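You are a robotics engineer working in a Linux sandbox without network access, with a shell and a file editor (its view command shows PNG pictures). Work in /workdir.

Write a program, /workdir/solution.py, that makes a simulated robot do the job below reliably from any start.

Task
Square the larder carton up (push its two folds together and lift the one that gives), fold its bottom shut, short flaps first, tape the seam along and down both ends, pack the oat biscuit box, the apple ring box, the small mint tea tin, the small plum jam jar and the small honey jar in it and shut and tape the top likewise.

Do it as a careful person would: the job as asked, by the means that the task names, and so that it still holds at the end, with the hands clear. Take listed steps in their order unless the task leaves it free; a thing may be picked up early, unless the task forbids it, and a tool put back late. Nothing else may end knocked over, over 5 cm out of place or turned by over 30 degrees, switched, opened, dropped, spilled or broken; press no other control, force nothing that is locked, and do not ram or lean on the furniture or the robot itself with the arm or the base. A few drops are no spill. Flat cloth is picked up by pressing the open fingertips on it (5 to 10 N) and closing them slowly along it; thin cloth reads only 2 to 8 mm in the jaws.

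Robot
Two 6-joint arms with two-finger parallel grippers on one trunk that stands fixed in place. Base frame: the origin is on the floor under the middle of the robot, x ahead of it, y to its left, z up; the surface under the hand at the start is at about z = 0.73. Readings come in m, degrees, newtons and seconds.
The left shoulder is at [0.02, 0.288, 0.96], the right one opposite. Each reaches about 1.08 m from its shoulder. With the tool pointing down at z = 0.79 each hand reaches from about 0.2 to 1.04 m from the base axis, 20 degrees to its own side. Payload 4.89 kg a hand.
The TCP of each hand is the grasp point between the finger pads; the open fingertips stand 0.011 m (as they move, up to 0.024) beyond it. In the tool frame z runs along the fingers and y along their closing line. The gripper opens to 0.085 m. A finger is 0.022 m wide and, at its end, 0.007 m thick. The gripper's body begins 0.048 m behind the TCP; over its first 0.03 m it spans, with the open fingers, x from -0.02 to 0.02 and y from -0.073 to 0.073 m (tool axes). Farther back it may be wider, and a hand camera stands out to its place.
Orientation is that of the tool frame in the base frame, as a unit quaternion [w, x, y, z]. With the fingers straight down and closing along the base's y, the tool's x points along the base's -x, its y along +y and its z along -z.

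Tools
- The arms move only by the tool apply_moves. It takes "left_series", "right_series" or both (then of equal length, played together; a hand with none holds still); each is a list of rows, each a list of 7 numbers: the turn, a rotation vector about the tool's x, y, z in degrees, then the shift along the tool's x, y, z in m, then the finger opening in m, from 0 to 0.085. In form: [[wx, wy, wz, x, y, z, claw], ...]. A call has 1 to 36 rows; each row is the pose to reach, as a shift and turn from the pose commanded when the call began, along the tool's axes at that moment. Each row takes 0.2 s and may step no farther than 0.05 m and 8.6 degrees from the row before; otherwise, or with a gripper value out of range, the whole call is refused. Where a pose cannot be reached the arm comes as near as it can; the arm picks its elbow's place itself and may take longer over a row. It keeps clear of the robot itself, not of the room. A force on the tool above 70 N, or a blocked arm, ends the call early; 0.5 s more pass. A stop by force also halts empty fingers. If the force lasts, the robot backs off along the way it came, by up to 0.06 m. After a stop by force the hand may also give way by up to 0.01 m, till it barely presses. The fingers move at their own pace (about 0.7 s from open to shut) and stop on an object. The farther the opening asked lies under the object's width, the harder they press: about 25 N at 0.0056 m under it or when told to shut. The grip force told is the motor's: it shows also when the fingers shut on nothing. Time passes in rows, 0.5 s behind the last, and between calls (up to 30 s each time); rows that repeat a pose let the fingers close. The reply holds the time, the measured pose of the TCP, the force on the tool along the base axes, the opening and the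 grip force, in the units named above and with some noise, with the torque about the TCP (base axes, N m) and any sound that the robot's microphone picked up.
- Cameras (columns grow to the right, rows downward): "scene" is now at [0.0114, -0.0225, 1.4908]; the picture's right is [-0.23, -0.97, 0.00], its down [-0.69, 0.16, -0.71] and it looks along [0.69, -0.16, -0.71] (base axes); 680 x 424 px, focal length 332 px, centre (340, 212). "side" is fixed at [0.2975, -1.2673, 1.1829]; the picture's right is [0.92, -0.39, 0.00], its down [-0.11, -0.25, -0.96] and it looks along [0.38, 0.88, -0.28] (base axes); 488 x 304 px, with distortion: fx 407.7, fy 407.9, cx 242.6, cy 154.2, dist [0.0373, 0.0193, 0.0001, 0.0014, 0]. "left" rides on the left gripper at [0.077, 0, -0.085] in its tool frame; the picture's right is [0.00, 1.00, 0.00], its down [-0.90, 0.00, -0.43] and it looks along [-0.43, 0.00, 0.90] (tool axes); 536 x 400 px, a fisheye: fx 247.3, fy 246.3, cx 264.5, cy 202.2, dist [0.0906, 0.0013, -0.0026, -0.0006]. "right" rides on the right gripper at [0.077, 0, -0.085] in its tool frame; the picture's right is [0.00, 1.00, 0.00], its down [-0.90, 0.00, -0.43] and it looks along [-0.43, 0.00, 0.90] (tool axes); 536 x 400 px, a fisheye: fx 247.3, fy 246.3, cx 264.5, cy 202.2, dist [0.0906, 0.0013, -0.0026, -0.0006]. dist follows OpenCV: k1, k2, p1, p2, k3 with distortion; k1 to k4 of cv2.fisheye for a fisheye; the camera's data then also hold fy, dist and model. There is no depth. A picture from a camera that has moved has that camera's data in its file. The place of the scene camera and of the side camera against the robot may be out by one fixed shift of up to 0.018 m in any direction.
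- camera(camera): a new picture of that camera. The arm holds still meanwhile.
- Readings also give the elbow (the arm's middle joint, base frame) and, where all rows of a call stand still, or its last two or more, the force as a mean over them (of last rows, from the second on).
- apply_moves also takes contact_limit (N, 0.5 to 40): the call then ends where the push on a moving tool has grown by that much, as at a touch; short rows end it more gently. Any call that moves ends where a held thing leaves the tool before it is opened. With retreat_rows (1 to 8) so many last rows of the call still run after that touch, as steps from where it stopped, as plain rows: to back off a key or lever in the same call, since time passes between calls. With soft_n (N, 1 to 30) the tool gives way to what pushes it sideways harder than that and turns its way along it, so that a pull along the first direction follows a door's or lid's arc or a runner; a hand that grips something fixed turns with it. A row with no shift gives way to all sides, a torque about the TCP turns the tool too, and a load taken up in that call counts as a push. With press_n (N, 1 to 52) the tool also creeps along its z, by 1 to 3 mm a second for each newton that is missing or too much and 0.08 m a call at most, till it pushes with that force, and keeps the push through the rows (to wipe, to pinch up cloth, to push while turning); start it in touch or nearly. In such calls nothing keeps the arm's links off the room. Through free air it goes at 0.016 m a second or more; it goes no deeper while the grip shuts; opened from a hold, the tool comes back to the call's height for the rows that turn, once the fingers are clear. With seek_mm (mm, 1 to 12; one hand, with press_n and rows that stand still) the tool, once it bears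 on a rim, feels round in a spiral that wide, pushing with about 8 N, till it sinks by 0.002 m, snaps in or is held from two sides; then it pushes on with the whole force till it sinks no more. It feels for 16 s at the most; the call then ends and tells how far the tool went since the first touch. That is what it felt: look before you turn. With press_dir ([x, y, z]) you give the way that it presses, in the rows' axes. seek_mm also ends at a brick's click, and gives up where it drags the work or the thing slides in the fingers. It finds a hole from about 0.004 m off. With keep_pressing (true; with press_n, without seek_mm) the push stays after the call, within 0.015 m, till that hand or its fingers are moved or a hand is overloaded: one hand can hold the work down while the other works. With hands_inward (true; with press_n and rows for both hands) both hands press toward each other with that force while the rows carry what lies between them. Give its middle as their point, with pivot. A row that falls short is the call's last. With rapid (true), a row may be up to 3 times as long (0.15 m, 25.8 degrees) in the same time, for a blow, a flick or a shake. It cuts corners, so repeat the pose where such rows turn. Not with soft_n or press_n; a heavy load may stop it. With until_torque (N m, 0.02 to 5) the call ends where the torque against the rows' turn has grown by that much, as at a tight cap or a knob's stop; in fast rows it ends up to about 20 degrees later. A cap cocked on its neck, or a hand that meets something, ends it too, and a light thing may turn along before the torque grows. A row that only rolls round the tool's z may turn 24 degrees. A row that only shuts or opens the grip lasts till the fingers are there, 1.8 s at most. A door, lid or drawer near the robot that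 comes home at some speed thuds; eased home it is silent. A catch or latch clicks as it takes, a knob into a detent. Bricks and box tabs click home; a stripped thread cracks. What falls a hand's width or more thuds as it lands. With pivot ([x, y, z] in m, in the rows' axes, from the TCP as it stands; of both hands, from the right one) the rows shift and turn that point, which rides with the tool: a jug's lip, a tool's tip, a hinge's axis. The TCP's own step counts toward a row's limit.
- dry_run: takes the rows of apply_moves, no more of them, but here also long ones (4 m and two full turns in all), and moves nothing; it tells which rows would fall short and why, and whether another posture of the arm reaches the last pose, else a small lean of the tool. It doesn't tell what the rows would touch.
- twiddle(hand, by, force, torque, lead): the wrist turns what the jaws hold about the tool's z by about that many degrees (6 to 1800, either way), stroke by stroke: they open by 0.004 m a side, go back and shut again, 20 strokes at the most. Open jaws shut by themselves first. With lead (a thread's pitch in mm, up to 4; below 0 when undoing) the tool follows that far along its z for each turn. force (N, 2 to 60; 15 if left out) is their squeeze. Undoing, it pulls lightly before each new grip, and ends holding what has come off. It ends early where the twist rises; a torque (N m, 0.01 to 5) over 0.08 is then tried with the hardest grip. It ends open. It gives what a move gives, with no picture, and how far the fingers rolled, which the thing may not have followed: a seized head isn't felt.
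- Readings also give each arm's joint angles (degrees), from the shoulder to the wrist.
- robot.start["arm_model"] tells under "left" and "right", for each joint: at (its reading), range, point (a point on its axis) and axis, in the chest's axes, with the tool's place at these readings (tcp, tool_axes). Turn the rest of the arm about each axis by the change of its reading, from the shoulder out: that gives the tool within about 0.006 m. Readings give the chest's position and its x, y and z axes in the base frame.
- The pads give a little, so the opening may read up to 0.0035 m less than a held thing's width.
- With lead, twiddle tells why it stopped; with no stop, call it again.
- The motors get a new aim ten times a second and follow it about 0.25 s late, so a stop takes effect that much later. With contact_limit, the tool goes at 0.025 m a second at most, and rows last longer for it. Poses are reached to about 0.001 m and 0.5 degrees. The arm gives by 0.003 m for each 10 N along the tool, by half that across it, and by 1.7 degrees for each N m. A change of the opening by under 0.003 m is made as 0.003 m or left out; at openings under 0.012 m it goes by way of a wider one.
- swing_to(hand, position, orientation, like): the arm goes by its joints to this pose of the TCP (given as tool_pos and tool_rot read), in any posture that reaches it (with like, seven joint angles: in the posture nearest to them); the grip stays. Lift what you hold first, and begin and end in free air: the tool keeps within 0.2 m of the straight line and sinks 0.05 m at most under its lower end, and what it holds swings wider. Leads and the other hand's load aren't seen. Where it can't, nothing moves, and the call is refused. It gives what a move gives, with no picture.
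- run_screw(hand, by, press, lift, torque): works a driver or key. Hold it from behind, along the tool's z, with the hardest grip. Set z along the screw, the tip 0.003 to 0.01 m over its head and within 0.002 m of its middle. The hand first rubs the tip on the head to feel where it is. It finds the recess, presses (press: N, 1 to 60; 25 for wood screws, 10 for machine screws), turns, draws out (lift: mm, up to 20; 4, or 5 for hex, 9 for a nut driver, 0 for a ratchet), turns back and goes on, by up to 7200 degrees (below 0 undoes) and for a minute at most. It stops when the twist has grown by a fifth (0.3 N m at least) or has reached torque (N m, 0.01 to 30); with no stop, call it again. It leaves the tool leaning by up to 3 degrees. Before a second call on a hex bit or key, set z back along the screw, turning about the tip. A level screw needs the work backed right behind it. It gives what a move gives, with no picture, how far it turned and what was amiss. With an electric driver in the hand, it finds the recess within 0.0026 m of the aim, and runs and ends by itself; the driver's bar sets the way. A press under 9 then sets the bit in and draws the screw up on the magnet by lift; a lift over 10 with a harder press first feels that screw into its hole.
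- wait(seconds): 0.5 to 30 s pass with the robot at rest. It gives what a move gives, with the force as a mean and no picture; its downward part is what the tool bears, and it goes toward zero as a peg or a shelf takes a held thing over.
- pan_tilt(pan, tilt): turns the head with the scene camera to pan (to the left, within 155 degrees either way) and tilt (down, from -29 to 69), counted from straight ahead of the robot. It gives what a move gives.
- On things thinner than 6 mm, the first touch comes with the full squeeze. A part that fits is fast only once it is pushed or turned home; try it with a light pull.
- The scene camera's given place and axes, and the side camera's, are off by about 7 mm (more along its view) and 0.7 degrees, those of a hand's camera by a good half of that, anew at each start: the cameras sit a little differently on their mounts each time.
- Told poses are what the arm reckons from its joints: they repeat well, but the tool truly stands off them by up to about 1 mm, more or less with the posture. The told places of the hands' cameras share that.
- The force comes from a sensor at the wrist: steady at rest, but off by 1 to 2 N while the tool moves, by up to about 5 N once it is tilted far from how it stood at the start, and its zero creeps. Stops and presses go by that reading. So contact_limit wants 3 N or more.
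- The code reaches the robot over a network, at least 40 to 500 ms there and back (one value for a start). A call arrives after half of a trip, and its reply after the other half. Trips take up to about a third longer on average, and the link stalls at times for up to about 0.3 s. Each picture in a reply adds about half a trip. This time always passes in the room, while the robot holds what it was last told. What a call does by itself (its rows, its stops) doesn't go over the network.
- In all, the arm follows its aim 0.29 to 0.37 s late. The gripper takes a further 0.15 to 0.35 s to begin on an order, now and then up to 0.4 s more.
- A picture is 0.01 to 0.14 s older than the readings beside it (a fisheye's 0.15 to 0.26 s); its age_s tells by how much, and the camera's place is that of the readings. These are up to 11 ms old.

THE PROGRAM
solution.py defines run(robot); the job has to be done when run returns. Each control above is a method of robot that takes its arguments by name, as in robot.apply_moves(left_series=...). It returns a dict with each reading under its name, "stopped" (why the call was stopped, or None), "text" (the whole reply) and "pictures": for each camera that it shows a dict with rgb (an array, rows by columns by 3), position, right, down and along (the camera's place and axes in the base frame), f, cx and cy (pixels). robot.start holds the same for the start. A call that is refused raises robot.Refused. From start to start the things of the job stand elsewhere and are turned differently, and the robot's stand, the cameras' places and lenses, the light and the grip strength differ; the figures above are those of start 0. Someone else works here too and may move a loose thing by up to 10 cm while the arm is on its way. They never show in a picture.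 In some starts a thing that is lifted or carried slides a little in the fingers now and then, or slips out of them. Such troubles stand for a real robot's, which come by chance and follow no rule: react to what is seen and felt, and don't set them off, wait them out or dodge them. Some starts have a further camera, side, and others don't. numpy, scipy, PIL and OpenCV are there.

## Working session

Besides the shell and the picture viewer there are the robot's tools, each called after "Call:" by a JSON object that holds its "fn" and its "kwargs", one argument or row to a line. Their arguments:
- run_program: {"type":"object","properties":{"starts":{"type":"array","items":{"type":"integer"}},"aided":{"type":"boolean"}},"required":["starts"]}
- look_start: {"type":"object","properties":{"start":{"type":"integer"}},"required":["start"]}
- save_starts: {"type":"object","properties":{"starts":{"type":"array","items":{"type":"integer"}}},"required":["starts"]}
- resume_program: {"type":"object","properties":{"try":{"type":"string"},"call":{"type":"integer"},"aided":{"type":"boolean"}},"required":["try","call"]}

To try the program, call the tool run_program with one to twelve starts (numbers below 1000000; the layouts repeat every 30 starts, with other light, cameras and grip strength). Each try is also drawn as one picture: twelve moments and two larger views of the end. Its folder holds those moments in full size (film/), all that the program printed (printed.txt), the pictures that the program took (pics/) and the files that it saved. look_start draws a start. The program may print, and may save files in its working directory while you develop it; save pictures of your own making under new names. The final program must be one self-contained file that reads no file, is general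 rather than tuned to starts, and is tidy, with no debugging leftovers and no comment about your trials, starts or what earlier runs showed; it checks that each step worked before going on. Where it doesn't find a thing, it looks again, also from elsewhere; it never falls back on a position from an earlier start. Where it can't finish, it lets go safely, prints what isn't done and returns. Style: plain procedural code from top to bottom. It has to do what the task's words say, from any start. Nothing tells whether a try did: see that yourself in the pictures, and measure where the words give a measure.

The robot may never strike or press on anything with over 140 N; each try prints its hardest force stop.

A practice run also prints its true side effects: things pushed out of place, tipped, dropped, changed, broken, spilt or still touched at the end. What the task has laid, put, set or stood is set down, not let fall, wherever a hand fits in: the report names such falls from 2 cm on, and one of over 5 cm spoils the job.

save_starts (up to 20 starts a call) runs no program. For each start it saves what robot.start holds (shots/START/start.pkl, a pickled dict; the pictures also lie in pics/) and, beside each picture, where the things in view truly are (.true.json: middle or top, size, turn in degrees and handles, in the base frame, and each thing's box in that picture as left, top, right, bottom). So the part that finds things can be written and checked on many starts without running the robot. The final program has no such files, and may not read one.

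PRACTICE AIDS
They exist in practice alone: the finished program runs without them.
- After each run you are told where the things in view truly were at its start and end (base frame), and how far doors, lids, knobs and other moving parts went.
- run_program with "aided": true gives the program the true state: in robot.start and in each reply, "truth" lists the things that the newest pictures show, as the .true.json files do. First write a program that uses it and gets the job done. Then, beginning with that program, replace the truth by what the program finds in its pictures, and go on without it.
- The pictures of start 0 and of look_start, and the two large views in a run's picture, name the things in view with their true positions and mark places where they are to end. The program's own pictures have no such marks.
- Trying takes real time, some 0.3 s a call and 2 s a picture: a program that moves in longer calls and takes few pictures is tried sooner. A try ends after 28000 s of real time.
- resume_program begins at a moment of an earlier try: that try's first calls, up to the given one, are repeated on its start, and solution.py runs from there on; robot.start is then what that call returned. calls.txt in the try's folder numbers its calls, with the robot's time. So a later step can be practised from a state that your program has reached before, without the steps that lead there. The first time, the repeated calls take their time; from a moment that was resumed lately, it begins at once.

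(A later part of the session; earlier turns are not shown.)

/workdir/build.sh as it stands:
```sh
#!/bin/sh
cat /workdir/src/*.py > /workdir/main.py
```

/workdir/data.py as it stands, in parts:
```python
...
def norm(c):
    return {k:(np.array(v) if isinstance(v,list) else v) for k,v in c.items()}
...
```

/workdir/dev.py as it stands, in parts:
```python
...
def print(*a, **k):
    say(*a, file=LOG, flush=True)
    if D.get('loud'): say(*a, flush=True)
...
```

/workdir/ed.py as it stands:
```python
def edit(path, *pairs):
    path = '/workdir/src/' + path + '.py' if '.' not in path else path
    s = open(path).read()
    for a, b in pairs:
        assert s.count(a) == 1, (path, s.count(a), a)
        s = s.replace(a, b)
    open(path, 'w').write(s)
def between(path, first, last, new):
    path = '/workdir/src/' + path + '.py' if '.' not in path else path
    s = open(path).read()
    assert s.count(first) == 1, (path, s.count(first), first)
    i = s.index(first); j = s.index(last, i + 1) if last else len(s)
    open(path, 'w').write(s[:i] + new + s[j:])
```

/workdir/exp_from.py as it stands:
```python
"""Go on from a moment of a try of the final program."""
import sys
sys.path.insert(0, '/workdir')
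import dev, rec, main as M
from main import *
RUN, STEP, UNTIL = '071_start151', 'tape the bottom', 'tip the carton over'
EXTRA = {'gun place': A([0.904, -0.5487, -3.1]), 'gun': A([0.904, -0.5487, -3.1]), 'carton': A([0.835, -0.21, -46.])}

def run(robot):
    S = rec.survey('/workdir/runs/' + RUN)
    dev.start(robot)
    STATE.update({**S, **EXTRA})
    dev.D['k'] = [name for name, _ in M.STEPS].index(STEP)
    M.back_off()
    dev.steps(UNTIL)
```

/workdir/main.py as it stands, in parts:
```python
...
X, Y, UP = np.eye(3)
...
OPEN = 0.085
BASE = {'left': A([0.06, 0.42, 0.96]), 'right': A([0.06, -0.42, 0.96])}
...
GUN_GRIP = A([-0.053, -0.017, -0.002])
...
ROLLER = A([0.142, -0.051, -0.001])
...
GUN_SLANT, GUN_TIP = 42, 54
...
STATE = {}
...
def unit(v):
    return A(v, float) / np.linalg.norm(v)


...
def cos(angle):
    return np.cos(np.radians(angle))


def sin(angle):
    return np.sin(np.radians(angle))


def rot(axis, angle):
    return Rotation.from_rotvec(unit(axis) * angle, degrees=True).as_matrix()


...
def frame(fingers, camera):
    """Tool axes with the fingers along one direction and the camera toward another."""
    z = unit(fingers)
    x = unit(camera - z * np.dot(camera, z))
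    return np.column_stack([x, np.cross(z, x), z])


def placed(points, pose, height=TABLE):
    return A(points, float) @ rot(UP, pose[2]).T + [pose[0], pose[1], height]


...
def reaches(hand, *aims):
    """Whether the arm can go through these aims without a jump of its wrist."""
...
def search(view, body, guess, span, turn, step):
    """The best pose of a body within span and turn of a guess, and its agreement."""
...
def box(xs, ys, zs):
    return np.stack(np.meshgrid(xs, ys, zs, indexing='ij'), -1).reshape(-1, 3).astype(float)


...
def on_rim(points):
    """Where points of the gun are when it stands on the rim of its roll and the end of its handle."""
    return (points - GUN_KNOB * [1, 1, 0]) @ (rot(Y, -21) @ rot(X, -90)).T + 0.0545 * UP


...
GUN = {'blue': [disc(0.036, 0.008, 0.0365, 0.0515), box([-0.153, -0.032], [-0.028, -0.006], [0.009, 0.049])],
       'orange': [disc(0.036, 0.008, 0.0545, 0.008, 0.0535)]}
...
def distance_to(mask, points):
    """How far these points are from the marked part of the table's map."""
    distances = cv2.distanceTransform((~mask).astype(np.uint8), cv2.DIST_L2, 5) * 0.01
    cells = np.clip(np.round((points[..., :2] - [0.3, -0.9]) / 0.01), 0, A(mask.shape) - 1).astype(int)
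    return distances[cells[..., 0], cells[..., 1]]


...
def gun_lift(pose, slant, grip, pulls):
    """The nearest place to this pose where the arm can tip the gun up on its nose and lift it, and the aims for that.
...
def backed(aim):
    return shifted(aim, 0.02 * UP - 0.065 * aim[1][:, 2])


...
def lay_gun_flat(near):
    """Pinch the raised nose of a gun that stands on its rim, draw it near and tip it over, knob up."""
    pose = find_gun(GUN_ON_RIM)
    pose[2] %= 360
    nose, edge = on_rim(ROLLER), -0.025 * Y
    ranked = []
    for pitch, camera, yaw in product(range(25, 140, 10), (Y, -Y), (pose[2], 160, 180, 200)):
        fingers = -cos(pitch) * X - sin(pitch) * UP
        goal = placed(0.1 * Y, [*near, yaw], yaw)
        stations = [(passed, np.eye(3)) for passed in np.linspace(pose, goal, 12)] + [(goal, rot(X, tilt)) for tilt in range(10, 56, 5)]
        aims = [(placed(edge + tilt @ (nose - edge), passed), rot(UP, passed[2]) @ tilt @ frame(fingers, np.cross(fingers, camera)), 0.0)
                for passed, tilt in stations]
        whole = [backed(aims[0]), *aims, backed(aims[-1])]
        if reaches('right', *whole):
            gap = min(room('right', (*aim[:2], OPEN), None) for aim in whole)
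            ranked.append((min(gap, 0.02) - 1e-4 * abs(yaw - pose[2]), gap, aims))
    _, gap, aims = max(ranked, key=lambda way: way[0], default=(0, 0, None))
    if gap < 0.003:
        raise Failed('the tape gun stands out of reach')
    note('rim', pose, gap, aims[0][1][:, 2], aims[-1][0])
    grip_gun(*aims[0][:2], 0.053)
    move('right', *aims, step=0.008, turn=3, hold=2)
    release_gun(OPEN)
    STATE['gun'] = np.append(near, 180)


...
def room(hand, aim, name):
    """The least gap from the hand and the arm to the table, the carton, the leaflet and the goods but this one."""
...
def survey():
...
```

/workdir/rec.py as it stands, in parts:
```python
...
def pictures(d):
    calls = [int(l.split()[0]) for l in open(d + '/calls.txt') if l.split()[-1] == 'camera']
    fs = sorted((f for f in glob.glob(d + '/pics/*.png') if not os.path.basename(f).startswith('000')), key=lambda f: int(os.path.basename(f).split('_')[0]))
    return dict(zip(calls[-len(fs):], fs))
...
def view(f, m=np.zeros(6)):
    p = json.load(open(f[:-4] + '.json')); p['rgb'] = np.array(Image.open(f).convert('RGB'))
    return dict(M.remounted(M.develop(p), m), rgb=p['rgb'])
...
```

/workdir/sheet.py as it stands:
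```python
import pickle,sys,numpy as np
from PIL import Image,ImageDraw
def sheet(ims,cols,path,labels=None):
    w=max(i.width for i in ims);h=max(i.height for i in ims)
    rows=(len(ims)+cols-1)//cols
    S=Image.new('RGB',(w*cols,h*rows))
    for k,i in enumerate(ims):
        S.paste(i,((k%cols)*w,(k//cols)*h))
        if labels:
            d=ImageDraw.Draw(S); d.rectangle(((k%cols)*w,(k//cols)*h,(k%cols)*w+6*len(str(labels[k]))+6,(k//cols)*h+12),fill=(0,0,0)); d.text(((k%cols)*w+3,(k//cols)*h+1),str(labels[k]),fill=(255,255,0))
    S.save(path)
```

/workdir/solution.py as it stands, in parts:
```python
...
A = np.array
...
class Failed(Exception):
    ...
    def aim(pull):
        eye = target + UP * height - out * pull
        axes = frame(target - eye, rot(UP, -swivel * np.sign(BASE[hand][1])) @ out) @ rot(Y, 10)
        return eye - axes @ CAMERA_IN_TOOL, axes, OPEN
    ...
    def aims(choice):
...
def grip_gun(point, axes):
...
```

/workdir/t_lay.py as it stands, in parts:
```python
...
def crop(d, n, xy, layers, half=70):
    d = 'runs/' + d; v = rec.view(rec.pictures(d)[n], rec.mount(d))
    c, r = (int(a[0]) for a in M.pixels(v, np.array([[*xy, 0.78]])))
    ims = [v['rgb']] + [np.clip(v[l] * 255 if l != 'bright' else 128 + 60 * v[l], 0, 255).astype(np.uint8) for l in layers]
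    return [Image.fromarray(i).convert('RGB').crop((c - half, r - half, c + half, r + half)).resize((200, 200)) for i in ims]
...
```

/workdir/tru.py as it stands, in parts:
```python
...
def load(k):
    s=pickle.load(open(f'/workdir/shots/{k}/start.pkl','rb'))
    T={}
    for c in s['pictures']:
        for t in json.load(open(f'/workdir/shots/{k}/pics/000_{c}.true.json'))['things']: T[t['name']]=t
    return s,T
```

```bash
cd /workdir && cat dev.py && python - <<'E'
import rec, main as M, numpy as np
from main import *
for d,k in (('076_start145',341),('071_start130',97),('071_start137',365)):
    d='runs/'+d; P=rec.pictures(d); S=rec.survey(d); v=rec.view(P[k],S['mount']['right'])
    print(d,search(v,GUN,S['gun'],0.1,30,0.006),S['work'])
E
```

```text
import sys, os, pickle, time, traceback, glob, re
sys.path.insert(0, '/workdir')
import numpy as np, cv2
from PIL import Image
import main as M
from main import STATE, A
np.set_printoptions(suppress=True, precision=4, linewidth=200)
LOG = open('log.txt', 'w')
say = print
def print(*a, **k):
    say(*a, file=LOG, flush=True)
    if D.get('loud'): say(*a, flush=True)
D = {'n': 0, 'truth': {}, 'shots': {}, 'sounds': [], 'k': 0}

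class Proxy:
    def __init__(self, robot):
        self.robot, self.start, self.Refused = robot, robot.start, robot.Refused
    def __getattr__(self, name):
        def call(**kw):
            r = getattr(self.robot, name)(**kw)
            if name != 'dry_run': D['n'] += 1
            D['t'] = r.get('time_s', D.get('t'))
            m = re.search(r'heard[^:]*: ?([^\n]*)', r.get('text', ''))
            if m: D['sounds'].append(m.group(1)[:60])
            if name == 'apply_moves' and re.search('short|reach|limit|itself', r['text']) and not r.get('stopped'): print(f"  #{D['n']} TEXT", r['text'][:300].replace('\n', ' '))
            if r.get('stopped') and 'as much as' not in r['stopped']: print(f"  #{D['n']} STOP", r['stopped'][:200])
            if name == 'camera' and r.get('truth'):
                t = r['truth']; D['truth'] = {x['name']: x for x in (t['things'] if isinstance(t, dict) else t)}
                for n, x in D['truth'].items():
                    if 'now' in x or 'goal' in n or 'inside' in n or 'centre' not in x: continue
                    was = D.setdefault('was', {}).get(n); D['was'][n] = x['centre']
                    if was and np.linalg.norm(np.subtract(was, x['centre'])) > 0.006: print(f"     moved {n[-12:]} by {fmt(np.subtract(x['centre'], was))} to {x['centre']} {x.get('yaw')} {x.get('tilt')}")
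            return r
        return call

def fmt(v):
    if isinstance(v, (float, np.floating)): return f'{v:.4g}' if abs(v) < 1 else f'{v:.1f}'
    if isinstance(v, np.ndarray): return '[' + ' '.join(fmt(float(np.round(x, 4))) for x in v.ravel()) + ']'
    if isinstance(v, (list, tuple)): return '(' + ' '.join(map(fmt, v)) + ')'
    if isinstance(v, dict): return '{' + ', '.join(f'{k[:5]}:{fmt(x)}' for k, x in v.items()) + '}'
    return str(v)

def hinges():
    T = D['truth']
    return ' '.join(f"{''.join(w[0] for w in n.split()[2:])}={t['now']:.0f}" for n, t in sorted(T.items()) if 'now' in t) + ' ' + \
        ' '.join(f"{t['centre']} {t['yaw']} {t['tilt']}" for n, t in T.items() if n == 'larder carton')

def overlay(view, body, pose):
    im = view['rgb'].copy()
    for parts in body.values():
        c, r = M.pixels(view, sum(M.outline(view, [M.placed(p, pose) for p in parts], 0.5, 100)) / 2)
        for a, b in zip(c, r): cv2.circle(im, (int(round(a)), int(round(b))), 0, (255, 0, 255), -1)
    return im

def shoot(*cams):
    for c in cams:
        if c in STATE['robot'].start.get('pictures', {}) or c != 'side':
            try: STATE['robot'].camera(camera=c)
            except Exception as e: print('no', c)
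            if D['truth'] and c == 'scene': print('     truth', hinges())

def note(tag, *vals, view=None, body=None, pose=None, image=None):
    snd = (' heard: ' + ' | '.join(D['sounds'])) if D['sounds'] else ''
    D['sounds'] = []
    if tag == 'arrived' and np.linalg.norm(vals[1]) < 2.5 and np.linalg.norm(vals[2]) < 0.6: D['sounds'] = [snd[8:]] if snd else []; return
    print(f"  #{D['n']} {D.get('t', 0):.0f}s {tag}:", *map(fmt, vals), snd, flush=True)
    if view is not None:
        if pose is None: pose = next(v for v in vals if isinstance(v, np.ndarray))
        image = overlay(view, body, pose)
        if D['truth'] and tag in ('carton',): print('     truth', hinges())
        for name in ['tape gun'] * (tag == 'gun') + [v for v in vals if isinstance(v, str)]:
            for n, t in D['truth'].items():
                if name in n and 'goal' not in n: print('     truth', n, t.get('centre'), t.get('yaw'))
    if image is not None:
        Image.fromarray(image).save(f"o_{D['n']:03d}_{tag.replace(' ', '_')}.png")
    shoot(*D['shots'].get(tag, ()))

def checkpoint(tag, **kw):
    pickle.dump(({k: v for k, v in STATE.items() if k not in ('robot', 'reply')}, D['n'], D['k'], kw), open(f"state_{D['n']}.pkl", 'wb'))
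    print(f"== {tag} (call {D['n']}, {D.get('t', 0):.0f}s, cpu {time.process_time():.0f})", flush=True)

develop = M.develop
M.develop = lambda p: dict(develop(p), rgb=p['rgb'])
M.note, M.checkpoint = note, checkpoint

def start(robot, resume=None, shots={}, loud=False):
    D['loud'] = loud
    M.begin(Proxy(robot)) if not resume else None
    D['shots'] = shots
    if resume:
        run, n = resume
        state, D['n'], D['k'], kw = pickle.load(open(glob.glob(f'/workdir/runs/{run}*/state_{n}.pkl')[0], 'rb'))
        STATE.update({'heard': '', 'put down': {}, 'tabs': set(), 'push': 43, 'shoves': [], 'knocks': [], 'goods': {}, 'gun offset': np.zeros(3), **state}, robot=Proxy(robot), reply=robot.start)
        return kw

def steps(until=None):
    while D['k'] < len(M.STEPS):
        name, step = M.STEPS[D['k']]
        checkpoint(name)
        if name == until: return
        for _ in range(4):
            if attempt(step, name): break
            M.back_off()
        else:
            say('GAVE UP', name); return
        D['k'] += 1
    checkpoint('end'); say('DONE', D.get('t'))

def attempt(step, name=''):
    try:
        step()
        return True
    except Exception as e:
        at = ' '.join(f'{f.name}:{f.lineno}' for f in traceback.extract_tb(e.__traceback__)[1:])
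        print(f"FAILED at #{D['n']} {name}: {e!r} @{at}")
        if not D.get('loud'): say(f"#{D['n']} {name}: {str(e)[:90]}")
        for c in ('scene', 'left', 'right'):
            Image.fromarray(STATE['robot'].camera(camera=c)['pictures'][c]['rgb']).save(f"o_{D['n']:03d}_fail_{c}.png")
        print('     truth', hinges())
M.print = print

def where(tag, *hands):
    for h in hands or ('left', 'right'):
        p, R, _ = M.read_aim(h); r = STATE['reply']
        print(f"  #{D['n']} {tag} {h} p={fmt(p)} err={fmt((p - STATE[h][0]) * 1000)} rot={fmt(M.turn_between(STATE[h][1], R))} F={fmt(M.force(h))} w={r[h + '_width']} q={np.round(r[h + '_joint angles']).astype(int)}")

def trace(*cams):
    play = M.play
    def traced(way, **kw):
        out = play(way, **kw)
        where('', *way[0]); shoot(*cams)
        return out
    M.play = traced

def dry(hand, *aims):
    p, R, _ = STATE[hand]
    rows = [[*M.turn_between(R, a[1]).tolist(), *(R.T @ (a[0] - p)).tolist(), float(a[2])] for a in aims]
    r = STATE['robot'].dry_run(**{hand + '_series': rows})
    return r.get('text', r) if isinstance(r, dict) else r
runs/076_start145 (array([ 0.72722237, -0.63269762,  0.80265557]), np.float32(0.9340472)) [  0.69  -0.26 -45.  ]
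runs/071_start130 (array([ 0.83061417, -0.63897859, -2.75668917]), np.float32(0.9191307)) [  0.79  -0.28 -45.  ]
runs/071_start137 (array([ 0.87598956, -0.58146921,  0.31979604]), np.float32(0.9222207)) [  0.84  -0.21 -46.  ]
```

```bash
cd /workdir && sed -i 's/        for _ in range(4):\n            if attempt/X/' dev.py && python - <<'E'
import re
s=open('exp_from.py').read()
s=re.sub(r"RUN, STEP, UNTIL = .*\nEXTRA = .*\n", """RUN, STEP, UNTIL = '076_start145', 'tape the top', None
EXTRA = {'gun place': A([0.7272, -0.6327, 0.8]), 'gun': A([0.7272, -0.6327, 0.8]), 'carton': A([0.677, -0.247, -45.])}
""", s)
open('exp_from.py','w').write(s)
E
cp exp_from.py solution.py
```

```text
(no output)
```

Call:
{"fn": "resume_program", "kwargs": {
  "try": "076_start145",
  "call": 352
}}

```text
start 145: the program ran to its end; ended at 1741 s after 98 calls; force stops 0; side effects: none; picture: runs/077_start145/film.png
truly, at the start (base frame, m): larder carton middle [0.709, -0.201, 0.732], turned -85.0 degrees; oat biscuit box middle [0.861, 0.087, 0.761], turned -14.0 degrees; larder carton inside top [0.665, -0.205, 0.808], turned -85.0 degrees; apple ring box middle [0.862, 0.179, 0.765], turned -14.0 degrees; small mint tea tin middle [0.76, 0.112, 0.774], turned -14.0 degrees; small plum jam jar middle [0.751, 0.022, 0.771], turned -14.0 degrees; small honey jar middle [0.844, -0.002, 0.771], turned -14.0 degrees; larder carton back bottom flap middle [0.635, -0.359, 0.741], turned to 0.0 degrees (shut 90.0, open 0.0); larder carton front bottom flap middle [0.621, -0.21, 0.732], turned to 0.1 degrees (shut 90.0, open 0.0); larder carton left bottom flap middle [0.621, -0.174, 0.738], turned to 0.0 degrees (shut 90.0, open 0.0); larder carton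 right bottom flap middle [0.642, -0.393, 0.734], turned to -0.0 degrees (shut 90.0, open 0.0); larder carton back wall middle [0.723, -0.351, 0.741], turned to 178.0 degrees (shut 90.0, open 0.0); larder carton left wall middle [0.706, -0.166, 0.738], turned to 2.0 degrees (shut 90.0, open 0.0); larder carton right wall middle [0.727, -0.386, 0.734], turned to 2.0 degrees (shut 90.0, open 0.0); larder carton back top flap middle [0.812, -0.342, 0.741], turned to 0.0 degrees (shut 90.0, open 0.0); larder carton left top flap middle [0.79, -0.158, 0.738], turned to 0.0 degrees (shut 90.0, open 0.0)
truly, at the end (base frame, m): larder carton middle [0.73, -0.193, 0.782], turned -45.0 degrees; oat biscuit box middle [0.622, -0.235, 0.758], turned 135.0 degrees; larder carton inside top [0.676, -0.247, 0.738], turned -45.0 degrees; apple ring box middle [0.687, -0.311, 0.762], turned -44.0 degrees; small mint tea tin middle [0.703, -0.225, 0.767], turned -135.0 degrees; small plum jam jar middle [0.654, -0.176, 0.768], turned 89.0 degrees; small honey jar middle [0.742, -0.272, 0.768], turned -78.0 degrees
truly, parts that move: larder carton back bottom flap turns from 90 (shut) to 0 (open) degrees: 0 at the start, -4.9 to 90.3 on the way, 90 at the end; larder carton front bottom flap turns from 90 (shut) to 0 (open) degrees: 0.1 at the start, 0.1 to 90.3 on the way, 90 at the end; larder carton left bottom flap turns from 90 (shut) to 0 (open) degrees: 0 at the start, 0 to 125.5 on the way, 89.7 at the end; larder carton right bottom flap turns from 90 (shut) to 0 (open) degrees: -0 at the start, -0 to 115 on the way, 89.7 at the end; larder carton back wall turns from 90 (shut) to 0 (open) degrees: 178 at the start, 45 to 178 on the way, 90.7 at the end; larder carton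 left wall turns from 90 (shut) to 0 (open) degrees: 2 at the start, 2 to 135 on the way, 89.3 at the end; larder carton right wall turns from 90 (shut) to 0 (open) degrees: 2 at the start, 2 to 135 on the way, 89.3 at the end; larder carton back top flap turns from 90 (shut) to 0 (open) degrees: 0 at the start, -4.2 to 90.3 on the way, 90.2 at the end
DONE 1741.3
```

```bash
cd /workdir && grep -v -E 'roll:|held' runs/077_start145/log.txt | cut -c1-200 | head -40; ls runs/077_start145
```

```text
  #0 0s calibration: [0.7093 -0.2023 -84.7] [1.8 1.5 -0.1174] [0.3858 -0.3061 0.5135] (0.9895 0.9296 0.8804) (0.9867 0.9297 0.879) 
  #0 0s survey: [0.7296 -0.6305 -0.4653] [0.69 -0.26 -45.0] [0.77 0.04 0.73] 
== tape the top (call 0, 0s, cpu 11)
  #2 1390s gun: [0.8351 -0.5666 -2.9] 0.1543 
  #12 1429s gun: [0.8235 -0.5112 110.4] 0.1801 
  #16 1449s gun: [0.8645 -0.5683 145.3] 0.8041 
  #16 1449s rim: [0.8645 -0.5683 145.3] 0.02053 [0.6739 -0.4657 -0.5736] [0.6721 -0.5585 0.8343] 
  #19 1467s gun grip: 0.0556 [-2.5 2.7 0.8] 
  #26 1493s gun: [0.7226 -0.6615 135.0] 0.9545 
  #29 1510s gun grip: 0.022 [0.8 1.3 -0.1] 
  #35 1532s carton: [0.6757 -0.2478 -44.8 56.1 52.3] 0.9362 
  #41 1562s carton: [0.6764 -0.2489 -44.8] 0.8238 
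  #43 1567s gun: [0.7161 -0.6275 1.3] 0.9265 
  #46 1581s gun grip: 0.022 [-2.8 1.7 2.4] 
== gun in hand (call 47, 1587s, cpu 58)
  #50 1597s in hand: 41.7 [-53.8 -17.6 0.6694] 0.8615 
  #52 1601s seam: 0.002 0.822 tape -0.0015 0.7664 
  #88 1699s in hand: 40.0 [-56.5 -16.1 -0.4694] 0.8475 
  #91 1718s gun down: [-1.2 0.8 -2.7] [0 0 0] 
  #96 1734s carton: [0.6764 -0.2472 -45.0] 0.8093 
  #97 1734s taped: 0.01437 0.9134 
== take the hands away (call 97, 1734s, cpu 62)
== end (call 98, 1741s, cpu 62)
calls.txt
film
film.png
log.txt
o_002_gun.png
o_012_gun.png
o_016_gun.png
o_026_gun.png
o_035_carton.png
o_041_carton.png
o_043_gun.png
o_050_in_hand.png
o_052_seam.png
o_088_in_hand.png
o_096_carton.png
pics
printed.txt
solution.py
state_0.pkl
state_47.pkl
state_97.pkl
state_98.pkl
```

View /workdir/runs/077_start145/film.png

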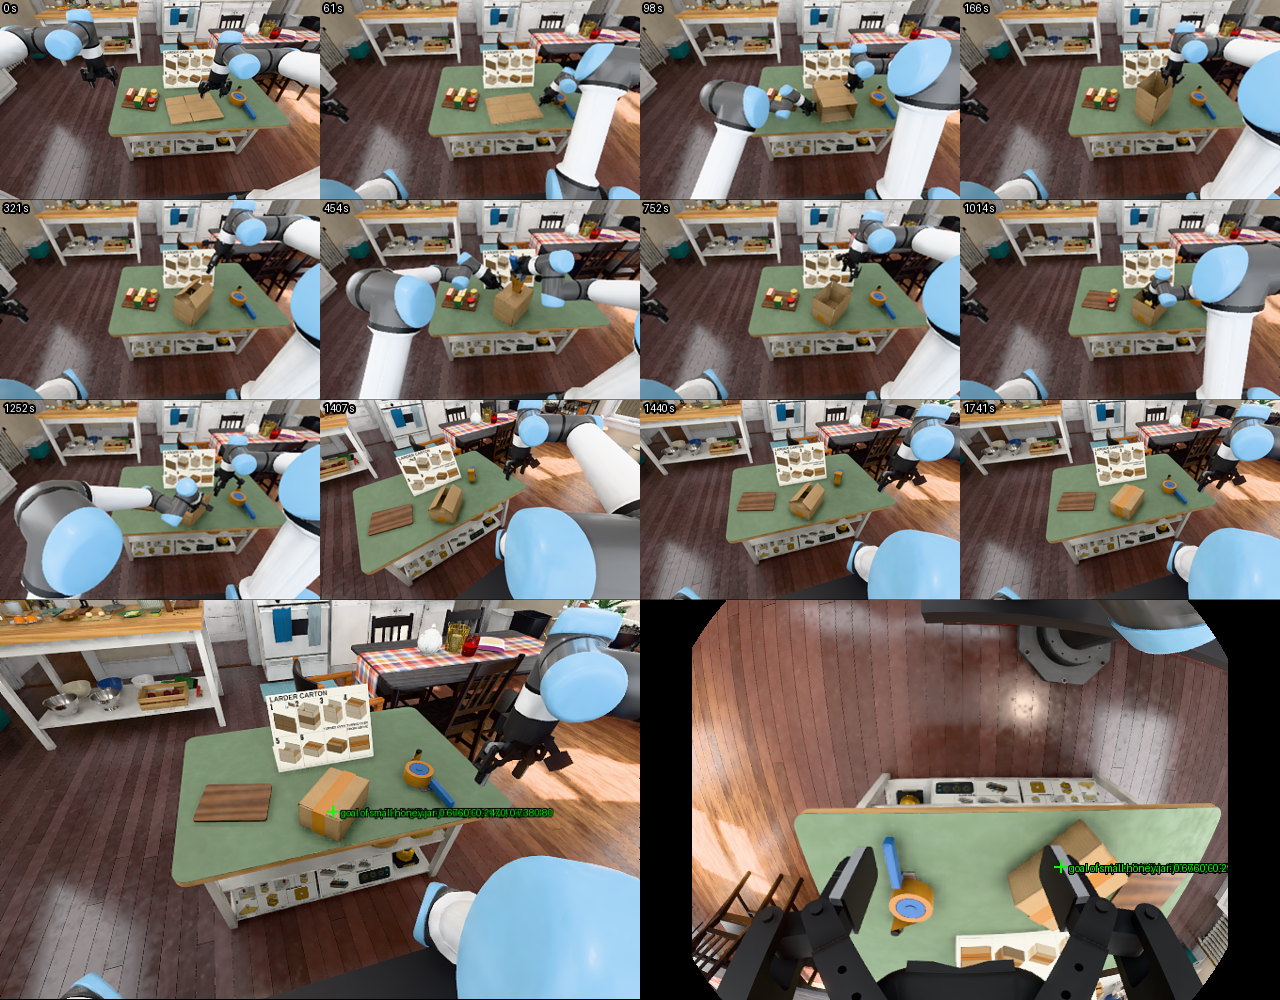

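```bash
cd /workdir && python - <<'E'
import re
from ed import edit
edit('e_tape',("grip_gun(*aims[0][:2], 0.053)","grip_gun(*aims[0][:2], 0.055)"))
s=open('exp_from.py').read()
s=re.sub(r"RUN, STEP, UNTIL = .*\nEXTRA = .*\n", """RUN, STEP, UNTIL = '071_start130', 'tape the bottom', 'stand it top up'
EXTRA = {'gun place': A([0.8306, -0.639, -2.8]), 'gun': A([0.8306, -0.639, -2.8]), 'carton': A([0.785, -0.275, -45.])}
""", s)
open('exp_from.py','w').write(s)
E
./build.sh; cp exp_from.py solution.py
```

```text
(no output)
```

Call:
{"fn": "resume_program", "kwargs": {
  "try": "071_start130",
  "call": 108
}}

```text
start 130: the program ran to its end; ended at 640 s after 69 calls; force stops 0; side effects: none; picture: runs/078_start130/film.png
truly, at the start (base frame, m): larder carton middle [0.841, -0.201, 0.732], turned -71.0 degrees; oat biscuit box middle [0.931, 0.129, 0.761], turned 14.0 degrees; larder carton inside top [0.799, -0.215, 0.808], turned -71.0 degrees; apple ring box middle [0.888, 0.211, 0.765], turned 14.0 degrees; small mint tea tin middle [0.83, 0.105, 0.774], turned 14.0 degrees; small plum jam jar middle [0.864, 0.02, 0.771], turned 14.0 degrees; small honey jar middle [0.958, 0.043, 0.771], turned 14.0 degrees; larder carton left bottom flap middle [0.749, -0.195, 0.738], turned to 0.0 degrees (shut 90.0, open 0.0); larder carton front bottom flap middle [0.757, -0.23, 0.732], turned to 0.0 degrees (shut 90.0, open 0.0); larder carton back bottom flap middle [0.805, -0.372, 0.741], turned to 0.0 degrees (shut 90.0, open 0.0); larder carton right bottom flap middle [0.819, -0.404, 0.734], turned to -0.0 degrees (shut 90.0, open 0.0); larder carton left wall middle [0.83, -0.168, 0.738], turned to 2.0 degrees (shut 90.0, open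 0.0); larder carton back wall middle [0.889, -0.343, 0.741], turned to 178.0 degrees (shut 90.0, open 0.0); larder carton right wall middle [0.9, -0.377, 0.734], turned to 2.0 degrees (shut 90.0, open 0.0)
truly, at the end (base frame, m): larder carton middle [0.845, -0.231, 0.856], turned 134.0 degrees; oat biscuit box middle [0.931, 0.129, 0.761], turned 14.0 degrees; larder carton inside top [0.791, -0.284, 0.901], turned 134.0 degrees; apple ring box middle [0.888, 0.211, 0.765], turned 14.0 degrees; small mint tea tin middle [0.83, 0.105, 0.774], turned 14.0 degrees; small plum jam jar middle [0.864, 0.02, 0.771], turned 14.0 degrees; small honey jar middle [0.958, 0.043, 0.771], turned 14.0 degrees
truly, parts that move: larder carton left bottom flap turns from 90 (shut) to 0 (open) degrees: 0 at the start, 0 to 112.6 on the way, 87.9 at the end; larder carton front bottom flap turns from 90 (shut) to 0 (open) degrees: 0 at the start, 0 to 90.3 on the way, 52.6 at the end; larder carton back bottom flap turns from 90 (shut) to 0 (open) degrees: 0 at the start, -7.4 to 90.3 on the way, 53 at the end; larder carton right bottom flap turns from 90 (shut) to 0 (open) degrees: -0 at the start, -0 to 131.1 on the way, 87.9 at the end; larder carton left wall turns from 90 (shut) to 0 (open) degrees: 2 at the start, 2 to 135 on the way, 88.9 at the end; larder carton back wall turns from 90 (shut) to 0 (open) degrees: 178 at the start, 45 to 178 on the way, 91.1 at the end; larder carton right wall turns from 90 (shut) to 0 (open) degrees: 2 at the start, 2 to 135 on the way, 88.9 at the end; larder carton back top flap turns from 90 (shut) to 0 (open) degrees: 0 at the start, -0.3 to 3.2 on the way, 1.4 at the end
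#16 tape the bottom: the tape gun stands out of reach
#33 tape the bottom: the tape gun stands out of reach
#49 tape the bottom: the tape gun stands out of reach
#65 tape the bottom: the tape gun stands out of reach
GAVE UP tape the bottom
```

```bash
cd /workdir; grep -v -E 'roll:|held' runs/078_start130/log.txt | cut -c1-200 | head -40
```

```text
  #0 0s calibration: [0.8408 -0.2015 -71.6] [-3.2 1.8 -1.9] [0.6303 0.1885 0.242] (0.9865 0.8404 0.9238) (0.9715 0.7938 0.8772) 
  #0 0s survey: [0.8313 -0.6338 -3.7] [0.79 -0.28 -45.0] [0.85 0.18 0.73] 
== tape the bottom (call 0, 0s, cpu 10)
  #2 420s gun: [0.6932 -0.5939 -172.6] 0.06007 
  #12 455s gun: [0.7192 -0.5368 -152.0] 0.04799 
  #16 474s gun: [1.1 -0.5953 157.7] 0.7776 
FAILED at #16 tape the bottom: Failed('the tape gun stands out of reach') @tape:1304 slide_gun_back:1063 lay_gun_flat:1023
     truth  
  #22 491s gun: [1.1 -0.5823 140.5] 0.2484 
  #31 524s arrived: right [-0.7506 -0.9382 -2.2] [0.0161 0.2095 0.1051] 
  #33 525s gun: [1.1 -0.5953 158.5] 0.8171 
FAILED at #33 tape the bottom: Failed('the tape gun stands out of reach') @tape:1304 slide_gun_back:1063 lay_gun_flat:1023
     truth  
  #39 543s gun: [1.1 -0.5823 140.3] 0.2449 
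  #49 575s gun: [1.1 -0.5954 158.5] 0.829 
FAILED at #49 tape the bottom: Failed('the tape gun stands out of reach') @tape:1304 slide_gun_back:1063 lay_gun_flat:1023
     truth  
  #55 594s gun: [1.1 -0.6116 156.4] 0.2104 
  #65 628s gun: [1.1 -0.5952 158.5] 0.8226 
FAILED at #65 tape the bottom: Failed('the tape gun stands out of reach') @tape:1304 slide_gun_back:1063 lay_gun_flat:1023
     truth  
```

```bash
cd /workdir && cat > t_rr2.py <<'E'
import numpy as np, main as M, pickle, collections, rec
from main import *
from PIL import Image
np.set_printoptions(suppress=True,linewidth=200)
L=pickle.load(open('leaf.pkl','rb'))
ims=[]
for d,k,pose,g in (('071_start130',10,[1.1,-0.5953,158],[0.8306,-0.639,-2.8]),('071_start137',17,[1.12,-0.49,135],[0.876,-0.5815,0.3])):
    S=rec.survey('runs/'+d); STATE.update(S); STATE['carton']=S['work']; pose=A(pose); t=S['table']
    place=gun_lift(A(g),GUN_SLANT,GUN_GRIP,(0.01,0.02,0.03))[0]; out=place[:2]-BASE['right'][:2]; near=place[:2]-max(0,np.linalg.norm(out)-0.85)*unit(out)
    lp=L[k]; print(d,near.round(2),'leaflet foot and top',(placed([0,0.0725,0.13],lp)+box([0.212],[0],[-0.15,0.15])@(rot(UP,lp[2])@rot(X,-29)).T).round(3).tolist())
    nose,edge=on_rim(ROLLER),-0.025*Y; n=0; print(' nose',placed(nose,pose).round(3),distance_to(t['leaflet'],placed(nose,pose)))
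    for pitch, camera, yaw in product(range(25, 140, 10), (Y, -Y), (pose[2],)):
        fingers = -cos(pitch) * X - sin(pitch) * UP
        goal = placed(0.1 * Y, [*near, yaw], yaw)
        stations = [(passed, np.eye(3)) for passed in np.linspace(pose, goal, 12)] + [(goal, rot(X, tilt)) for tilt in range(10, 56, 5)]
        aims = [(placed(edge + tilt @ (nose - edge), passed), rot(UP, passed[2]) @ tilt @ frame(fingers, np.cross(fingers, camera)), 0.0) for passed, tilt in stations]
        whole = [backed(aims[0]), *aims, backed(aims[-1])]
        if reaches('right',*whole): print('  ',pitch,camera[1],yaw,(A([room('right',(*a[:2],OPEN),None) for a in whole])*1000).round().astype(int)[[0,1,2,4,8,12,16,20,22,23]])
    im=np.stack([t['leaflet'],t['bare'],t['top']],-1).astype(np.uint8)*160
    for p in (placed(nose,pose),pose): im[int(round((p[0]-.3)*100)),int(round((p[1]+.9)*100))]=255,255,0
    ims.append(Image.fromarray(im[::-1,::-1]).resize((640,400),0))
from sheet import sheet; sheet(ims,2,'/tmp/v.png')
E
python t_rr2.py
```

```text
071_start130 [ 0.82 -0.64] leaflet foot and top [[1.044, -0.552, 0.729], [1.189, -0.553, 0.991]]
 nose [ 1.028 -0.565  0.878] 0.041999996
   25 1.0 158.0 [45  0 20 84 89 89 83 38  6 42]
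   35 1.0 158.0 [ 40   0  20  84 111 111 103  69  32  71]
   45 1.0 158.0 [ 40   0  20  84 134 134 114  73  46  52]
   55 1.0 158.0 [ 30   0  20  84 143 148 117  76  25  37]
   65 1.0 158.0 [ 20   0  30  84 148 151 120  66  11  23]
071_start137 [ 0.87 -0.58] leaflet foot and top [[1.106, -0.444, 0.729], [1.252, -0.445, 0.991]]
 nose [ 1.066 -0.434  0.878] 0.04
   25 1.0 135.0 [ -5 -40 -40  -4  78  89  83  36   4 -11]
   35 1.0 135.0 [  9  -5  -6  18  81 111 103  23 -26 -12]
   45 1.0 135.0 [ 30   0  20  18  86 134 107  22 -29 -13]
   45 -1.0 135.0 [ 30   0  20  48  86 145 107  22 -29 -13]
```

View /tmp/v.png

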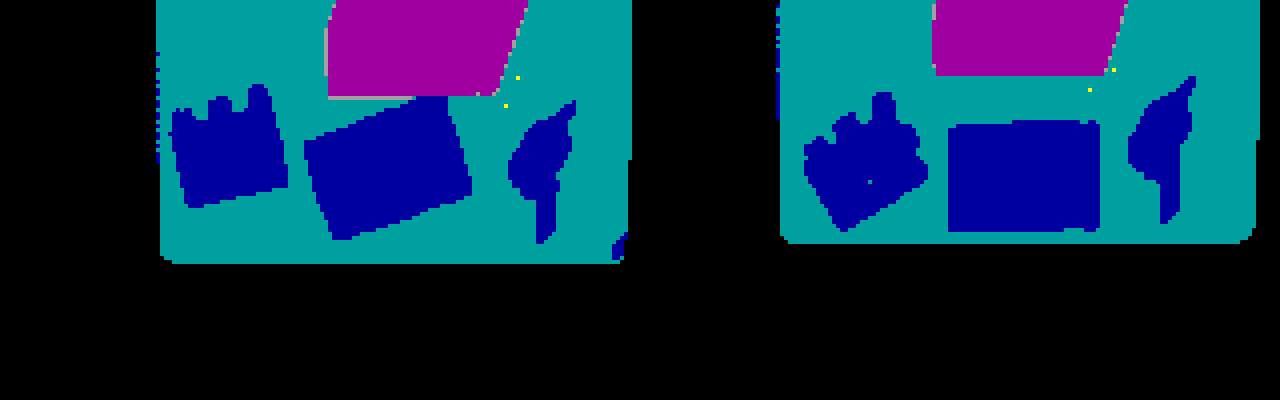

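```bash
cd /workdir && python - <<'E'
from ed import edit
edit('e_tape',("""        whole = [backed(aims[0]), *aims, backed(aims[-1])]
        if reaches('right', *whole):
            gap = min(room('right', (*aim[:2], OPEN), None) for aim in whole)
""","""        before, after = backed(aims[0]), backed(aims[-1])
        if reaches('right', before, *aims, after):
            gap = min(room('right', (*aim[:2], OPEN), None) for aim in (before, *aims[1:], after))
"""))
E
./build.sh; cp exp_from.py solution.py
```

```text
(no output)
```

Call:
{"fn": "resume_program", "kwargs": {
  "try": "071_start130",
  "call": 108
}}

```text
start 130: the program ran to its end; ended at 1091 s after 186 calls; force stops 0; side effects: lp gun on the floor; picture: runs/079_start130/film.png
truly, at the start (base frame, m): larder carton middle [0.841, -0.201, 0.732], turned -71.0 degrees; oat biscuit box middle [0.931, 0.129, 0.761], turned 14.0 degrees; larder carton inside top [0.799, -0.215, 0.808], turned -71.0 degrees; apple ring box middle [0.888, 0.211, 0.765], turned 14.0 degrees; small mint tea tin middle [0.83, 0.105, 0.774], turned 14.0 degrees; small plum jam jar middle [0.864, 0.02, 0.771], turned 14.0 degrees; small honey jar middle [0.958, 0.043, 0.771], turned 14.0 degrees; larder carton left bottom flap middle [0.749, -0.195, 0.738], turned to 0.0 degrees (shut 90.0, open 0.0); larder carton front bottom flap middle [0.757, -0.23, 0.732], turned to 0.0 degrees (shut 90.0, open 0.0); larder carton back bottom flap middle [0.805, -0.372, 0.741], turned to 0.0 degrees (shut 90.0, open 0.0); larder carton right bottom flap middle [0.819, -0.404, 0.734], turned to -0.0 degrees (shut 90.0, open 0.0); larder carton left wall middle [0.83, -0.168, 0.738], turned to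 2.0 degrees (shut 90.0, open 0.0); larder carton back wall middle [0.889, -0.343, 0.741], turned to 178.0 degrees (shut 90.0, open 0.0); larder carton right wall middle [0.9, -0.377, 0.734], turned to 2.0 degrees (shut 90.0, open 0.0)
truly, at the end (base frame, m): larder carton middle [0.846, -0.23, 0.856], turned 135.0 degrees; oat biscuit box middle [0.931, 0.129, 0.761], turned 14.0 degrees; larder carton inside top [0.792, -0.284, 0.901], turned 135.0 degrees; apple ring box middle [0.888, 0.211, 0.765], turned 14.0 degrees; small mint tea tin middle [0.83, 0.105, 0.774], turned 14.0 degrees; small plum jam jar middle [0.864, 0.02, 0.771], turned 14.0 degrees; small honey jar middle [0.958, 0.043, 0.771], turned 14.0 degrees
truly, parts that move: larder carton left bottom flap turns from 90 (shut) to 0 (open) degrees: 0 at the start, 0 to 90 on the way, 90 at the end; larder carton front bottom flap turns from 90 (shut) to 0 (open) degrees: 0 at the start, 0 to 90.3 on the way, 90.3 at the end; larder carton back bottom flap turns from 90 (shut) to 0 (open) degrees: 0 at the start, 0 to 90.3 on the way, 90.3 at the end; larder carton right bottom flap turns from 90 (shut) to 0 (open) degrees: -0 at the start, -0 to 90 on the way, 90 at the end; larder carton left wall turns from 90 (shut) to 0 (open) degrees: 2 at the start, 2 to 88.9 on the way, 88.8 at the end; larder carton back wall turns from 90 (shut) to 0 (open) degrees: 178 at the start, 91.1 to 178 on the way, 91.2 at the end; larder carton right wall turns from 90 (shut) to 0 (open) degrees: 2 at the start, 2 to 88.9 on the way, 88.8 at the end; larder carton left top flap turns from 90 (shut) to 0 (open) degrees: -0.2 at the start, -0.2 to -0.2 on the way, -0.2 at the end
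#92 tape the bottom: it slipped out of the fingers
#125 tape the bottom: the tape gun is not to be seen
#154 tape the bottom: the tape gun is not to be seen
#183 tape the bottom: the tape gun is not to be seen
GAVE UP tape the bottom
```

```bash
cd /workdir; grep -v -E 'roll:|held' runs/079_start130/log.txt | cut -c1-200 | head -40; python - <<'E'
import re
s=open('exp_from.py').read()
s=re.sub(r"RUN, STEP, UNTIL = .*\nEXTRA = .*\n", """RUN, STEP, UNTIL = '071_start137', 'tape the top', None
EXTRA = {'gun place': A([0.876, -0.5815, 0.3]), 'gun': A([0.876, -0.5815, 0.3]), 'carton': A([0.835, -0.205, -46.])}
""", s)
open('exp_from.py','w').write(s)
E
cp exp_from.py solution.py
```

```text
  #0 0s calibration: [0.8408 -0.2015 -71.6] [-3.2 1.8 -1.9] [0.6303 0.1885 0.242] (0.9865 0.8404 0.9238) (0.9715 0.7938 0.8772) 
  #0 0s survey: [0.8313 -0.6338 -3.7] [0.79 -0.28 -45.0] [0.85 0.18 0.73] 
== tape the bottom (call 0, 0s, cpu 9)
  #2 420s gun: [0.7046 -0.5587 151.5] 0.03717 
  #12 457s gun: [0.7128 -0.5298 -146.2] 0.05175 
  #16 477s gun: [1.1 -0.5951 157.7] 0.7759 
  #16 477s rim: [1.1 -0.5951 157.7] 0.02 [0.7578 -0.311 -0.5736] [0.7613 -0.5766 0.8343] 
  #17 487s arrived: right [-1.1 -0.469 -2.4] [-0.1331 0.0497 0.1457] 
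  #20 495s gun grip: 0.0553 [-2.5 1.1 0.1] 
  #27 524s gun: [0.8337 -0.6568 151.1] 0.975 
  #30 540s gun grip: 0.022 [1.0 1.0 1.2] 
  #35 562s arrived: right [0.7846 -1.4 2.6] [-0.2438 0.047 0.1112] 
  #37 563s carton: [0.788 -0.2832 -45.5 54.5 53.5] 0.933 
  #38 572s arrived: right [-0.3 2.0 -1.5] [0.1146 0 -0.3438] 
  #40 580s arrived: left [-2.9 -1.6 1.3] [-0.0831 0.1011 -0.0714] 
  #45 594s carton: [0.7891 -0.2835 -45.7] 0.7765 
  #47 600s gun: [0.8149 -0.6325 -2.3] 0.9325 
  #50 613s gun grip: 0.022 [-0.6 1.1 3.5] 
== gun in hand (call 51, 619s, cpu 54)
  #54 630s in hand: 30.9 [-48.0 -19.1 31.2] 0.9007 
  #56 634s seam: -0.003 0.7818 tape -0.0055 0.5159 
  #89 723s in hand: 33.8 [-49.2 -18.1 29.2] 0.8771 
FAILED at #92 tape the bottom: Failed('it slipped out of the fingers') @tape:1314 return_gun:1116 move:215 play:208
     truth  
  #101 764s gun: [0.6906 -0.5396 168.4] 0.04201 
  #111 799s gun: [0.695 -0.5784 -175.3] 0.06173 
  #115 819s gun: [0.9673 -0.9318 11.5] 0.1701 
  #119 836s gun: [0.9285 -0.9961 -21.2] 0.1761 
  #123 854s gun: [0.8102 -0.9208 179.9] 0.1416 
FAILED at #125 tape the bottom: Failed('the tape gun is not to be seen') @tape:1304 slide_gun_back:1063 lay_gun_flat:1007 find_gun:941
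     truth  
  #130 876s gun: [0.697 -0.5749 -176.5] 0.0385 
  #140 912s gun: [0.6905 -0.5927 -187.9] 0.05573 
  #144 931s gun: [0.7357 -0.9232 2.1] 0.1239 
  #148 948s gun: [0.927 -1.0 -9.9] 0.1857 
  #152 967s gun: [0.8047 -0.9206 179.8] 0.1415 
FAILED at #154 tape the bottom: Failed('the tape gun is not to be seen') @tape:1304 slide_gun_back:1063 lay_gun_flat:1007 find_gun:941
     truth  
  #159 988s gun: [0.6926 -0.5411 168.5] 0.04698 
  #169 1022s gun: [0.6926 -0.5932 172.0] 0.0598 
```

Call:
{"fn": "resume_program", "kwargs": {
  "try": "071_start137",
  "call": 376
}}

```text
start 137: the program ran to its end; ended at 1972 s after 117 calls; force stops 0; side effects: none; picture: runs/080_start137/film.png
truly, at the start (base frame, m): larder carton middle [0.84, -0.185, 0.732], turned -90.0 degrees; oat biscuit box middle [0.894, 0.151, 0.761], turned 32.0 degrees; larder carton inside top [0.795, -0.185, 0.808], turned -90.0 degrees; apple ring box middle [0.827, 0.216, 0.765], turned 32.0 degrees; small mint tea tin middle [0.806, 0.096, 0.774], turned 32.0 degrees; small plum jam jar middle [0.866, 0.027, 0.771], turned 32.0 degrees; small honey jar middle [0.947, 0.078, 0.771], turned 32.0 degrees; larder carton back bottom flap middle [0.751, -0.335, 0.741], turned to 0.0 degrees (shut 90.0, open 0.0); larder carton right bottom flap middle [0.755, -0.37, 0.734], turned to -0.0 degrees (shut 90.0, open 0.0); larder carton front bottom flap middle [0.751, -0.185, 0.732], turned to 0.0 degrees (shut 90.0, open 0.0); larder carton left bottom flap middle [0.755, -0.15, 0.738], turned to 0.0 degrees (shut 90.0, open 0.0); larder carton back wall middle [0.84, -0.335, 0.741], turned to 178.0 degrees (shut 90.0, open 0.0); larder carton right wall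 middle [0.84, -0.37, 0.734], turned to 2.0 degrees (shut 90.0, open 0.0); larder goods board middle [0.858, 0.129, 0.735], turned 32.0 degrees; larder carton left wall middle [0.84, -0.15, 0.738], turned to 2.0 degrees (shut 90.0, open 0.0)
truly, at the end (base frame, m): larder carton middle [0.89, -0.152, 0.782], turned -46.0 degrees; oat biscuit box middle [0.783, -0.191, 0.758], turned -46.0 degrees; larder carton inside top [0.835, -0.205, 0.738], turned -46.0 degrees; apple ring box middle [0.85, -0.27, 0.762], turned -47.0 degrees; small mint tea tin middle [0.861, -0.181, 0.767], turned -136.0 degrees; small plum jam jar middle [0.812, -0.132, 0.768], turned 150.0 degrees; small honey jar middle [0.903, -0.234, 0.768], turned 13.0 degrees
truly, parts that move: larder carton back bottom flap turns from 90 (shut) to 0 (open) degrees: 0 at the start, -6.1 to 90.3 on the way, 90 at the end; larder carton right bottom flap turns from 90 (shut) to 0 (open) degrees: -0 at the start, -0 to 120.1 on the way, 89.7 at the end; larder carton front bottom flap turns from 90 (shut) to 0 (open) degrees: 0 at the start, -1.5 to 90.3 on the way, 90 at the end; larder carton left bottom flap turns from 90 (shut) to 0 (open) degrees: 0 at the start, 0 to 115.9 on the way, 89.7 at the end; larder carton back wall turns from 90 (shut) to 0 (open) degrees: 178 at the start, 45 to 178 on the way, 90.7 at the end; larder carton right wall turns from 90 (shut) to 0 (open) degrees: 2 at the start, 2 to 135 on the way, 89.3 at the end; larder carton left wall turns from 90 (shut) to 0 (open) degrees: 2 at the start, 2 to 135 on the way, 89.3 at the end; larder carton back top flap turns from 90 (shut) to 0 (open) degrees: 0 at the start, -5.4 to 90.3 on the way, 52.5 at the end
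#27 tape the top: the tape gun is not to be seen
#56 tape the top: the tape gun is not to be seen
#85 tape the top: the tape gun is not to be seen
#114 tape the top: the tape gun is not to be seen
GAVE UP tape the top
```

```bash
cd /workdir; grep -v -E 'roll:|held' runs/080_start137/log.txt | cut -c1-200 | head -40
```

```text
  #0 0s calibration: [0.8407 -0.1858 -90.4] [-1.2 1.2 4.2] [0.2255 -0.3673 0.5542] (0.9846 0.9257 0.8656) (0.9214 0.8225 0.7142) 
  #0 0s survey: [0.8833 -0.5879 -0.3234] [0.84 -0.21 -46.0] [0.81 0.18 0.73] 
== tape the top (call 0, 0s, cpu 12)
  #2 1474s gun: [0.7332 -0.5634 160.1] 0.05727 
  #12 1515s gun: [0.7359 -0.5889 136.0] 0.07108 
  #15 1538s arrived: right [0.3881 -3.9 1.9] [0.0245 0.1671 -0.4622] 
  #17 1539s gun: [1.1 -0.4888 124.3] 0.4347 
  #21 1560s gun: [1.1 -0.5177 137.3] 0.4645 
  #25 1581s gun: [1.1 -0.4854 123.2] 0.464 
FAILED at #27 tape the top: Failed('the tape gun is not to be seen') @tape:1304 slide_gun_back:1063 lay_gun_flat:1007 find_gun:941
     truth  
  #32 1604s gun: [0.7478 -0.5298 -173.1] 0.0355 
  #42 1644s gun: [0.7488 -0.54 169.9] 0.06165 
  #46 1667s gun: [1.1 -0.486 123.5] 0.4534 
  #50 1687s gun: [1.1 -0.5162 137.9] 0.4652 
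  #54 1708s gun: [1.1 -0.4846 122.9] 0.4752 
FAILED at #56 tape the top: Failed('the tape gun is not to be seen') @tape:1304 slide_gun_back:1063 lay_gun_flat:1007 find_gun:941
     truth  
  #61 1731s gun: [0.7315 -0.5511 178.8] 0.05574 
  #71 1770s gun: [0.7476 -0.5316 174.8] 0.05962 
  #75 1792s gun: [1.1 -0.4884 123.9] 0.4469 
  #79 1812s gun: [1.1 -0.5171 137.3] 0.4568 
  #83 1831s gun: [1.1 -0.4852 122.6] 0.4597 
FAILED at #85 tape the top: Failed('the tape gun is not to be seen') @tape:1304 slide_gun_back:1063 lay_gun_flat:1007 find_gun:941
     truth  
  #90 1854s gun: [0.7493 -0.5277 -174.1] 0.04017 
  #100 1893s gun: [0.7489 -0.5376 171.2] 0.06674 
  #104 1914s gun: [1.1 -0.4878 123.8] 0.4506 
  #108 1935s gun: [1.1 -0.5161 136.8] 0.467 
  #112 1955s gun: [1.1 -0.4846 123.0] 0.4702 
FAILED at #114 tape the top: Failed('the tape gun is not to be seen') @tape:1304 slide_gun_back:1063 lay_gun_flat:1007 find_gun:941
     truth  
```

```bash
cd /workdir && sed -n 1110,1119p main.py && python - <<'E'
from PIL import Image
from sheet import sheet
import glob
fs=['runs/080_start137/o_017_gun.png','runs/080_start137/o_021_gun.png','runs/079_start130/o_054_in_hand.png','runs/079_start130/o_089_in_hand.png']+sorted(glob.glob('runs/079_start130/o_09*fail*'))[1:]
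ims=[Image.open(f).convert('RGB') for f in fs]
ims=[i.crop((130,20,400,222)).resize((536,400),Image.LANCZOS) if k<2 else i.resize((536,400)) for k,i in enumerate(ims)]
sheet(ims,3,'/tmp/v.png',[f[5:] for f in fs])
E
ls runs/079_start130/film; sed -n '195,203p' runs/079_start130/calls.txt | tr '\n' ';'
```

```text
def return_gun():
    gun_in_hand()
    place, way = gun_lift(STATE['gun place'], *STATE['gun grip'], (0, 0.01, 0.02, 0.03))
    (position, axes, _), (now, held, _) = way[-1], STATE['right']
    move('right', raised('right', (position, held, 0.0), now[2]), (position, rot(UP, swivel_between(axes, held)) @ axes, 0.0), step=0.03)
    swivel_to(axes)
    move('right', *way[::-1], step=0.02, hold=1)
    note('gun down', force('right'), place - STATE['gun place'])
    STATE['gun'], STATE['gun offset'] = place, STATE.pop('gun place') - place
    release_gun()
00_400s.png
01_442s.png
02_523s.png
03_653s.png
04_774s.png
05_810s.png
06_865s.png
07_897s.png
08_957s.png
09_1003s.png
10_1049s.png
11_1091s.png
195 721.7 s apply_moves;196 723.0 s apply_moves;197 723.0 s camera;198 730.3 s apply_moves;199 737.0 s apply_moves;200 739.4 s apply_moves;201 739.4 s camera;202 739.7 s camera;203 740.0 s camera;
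```

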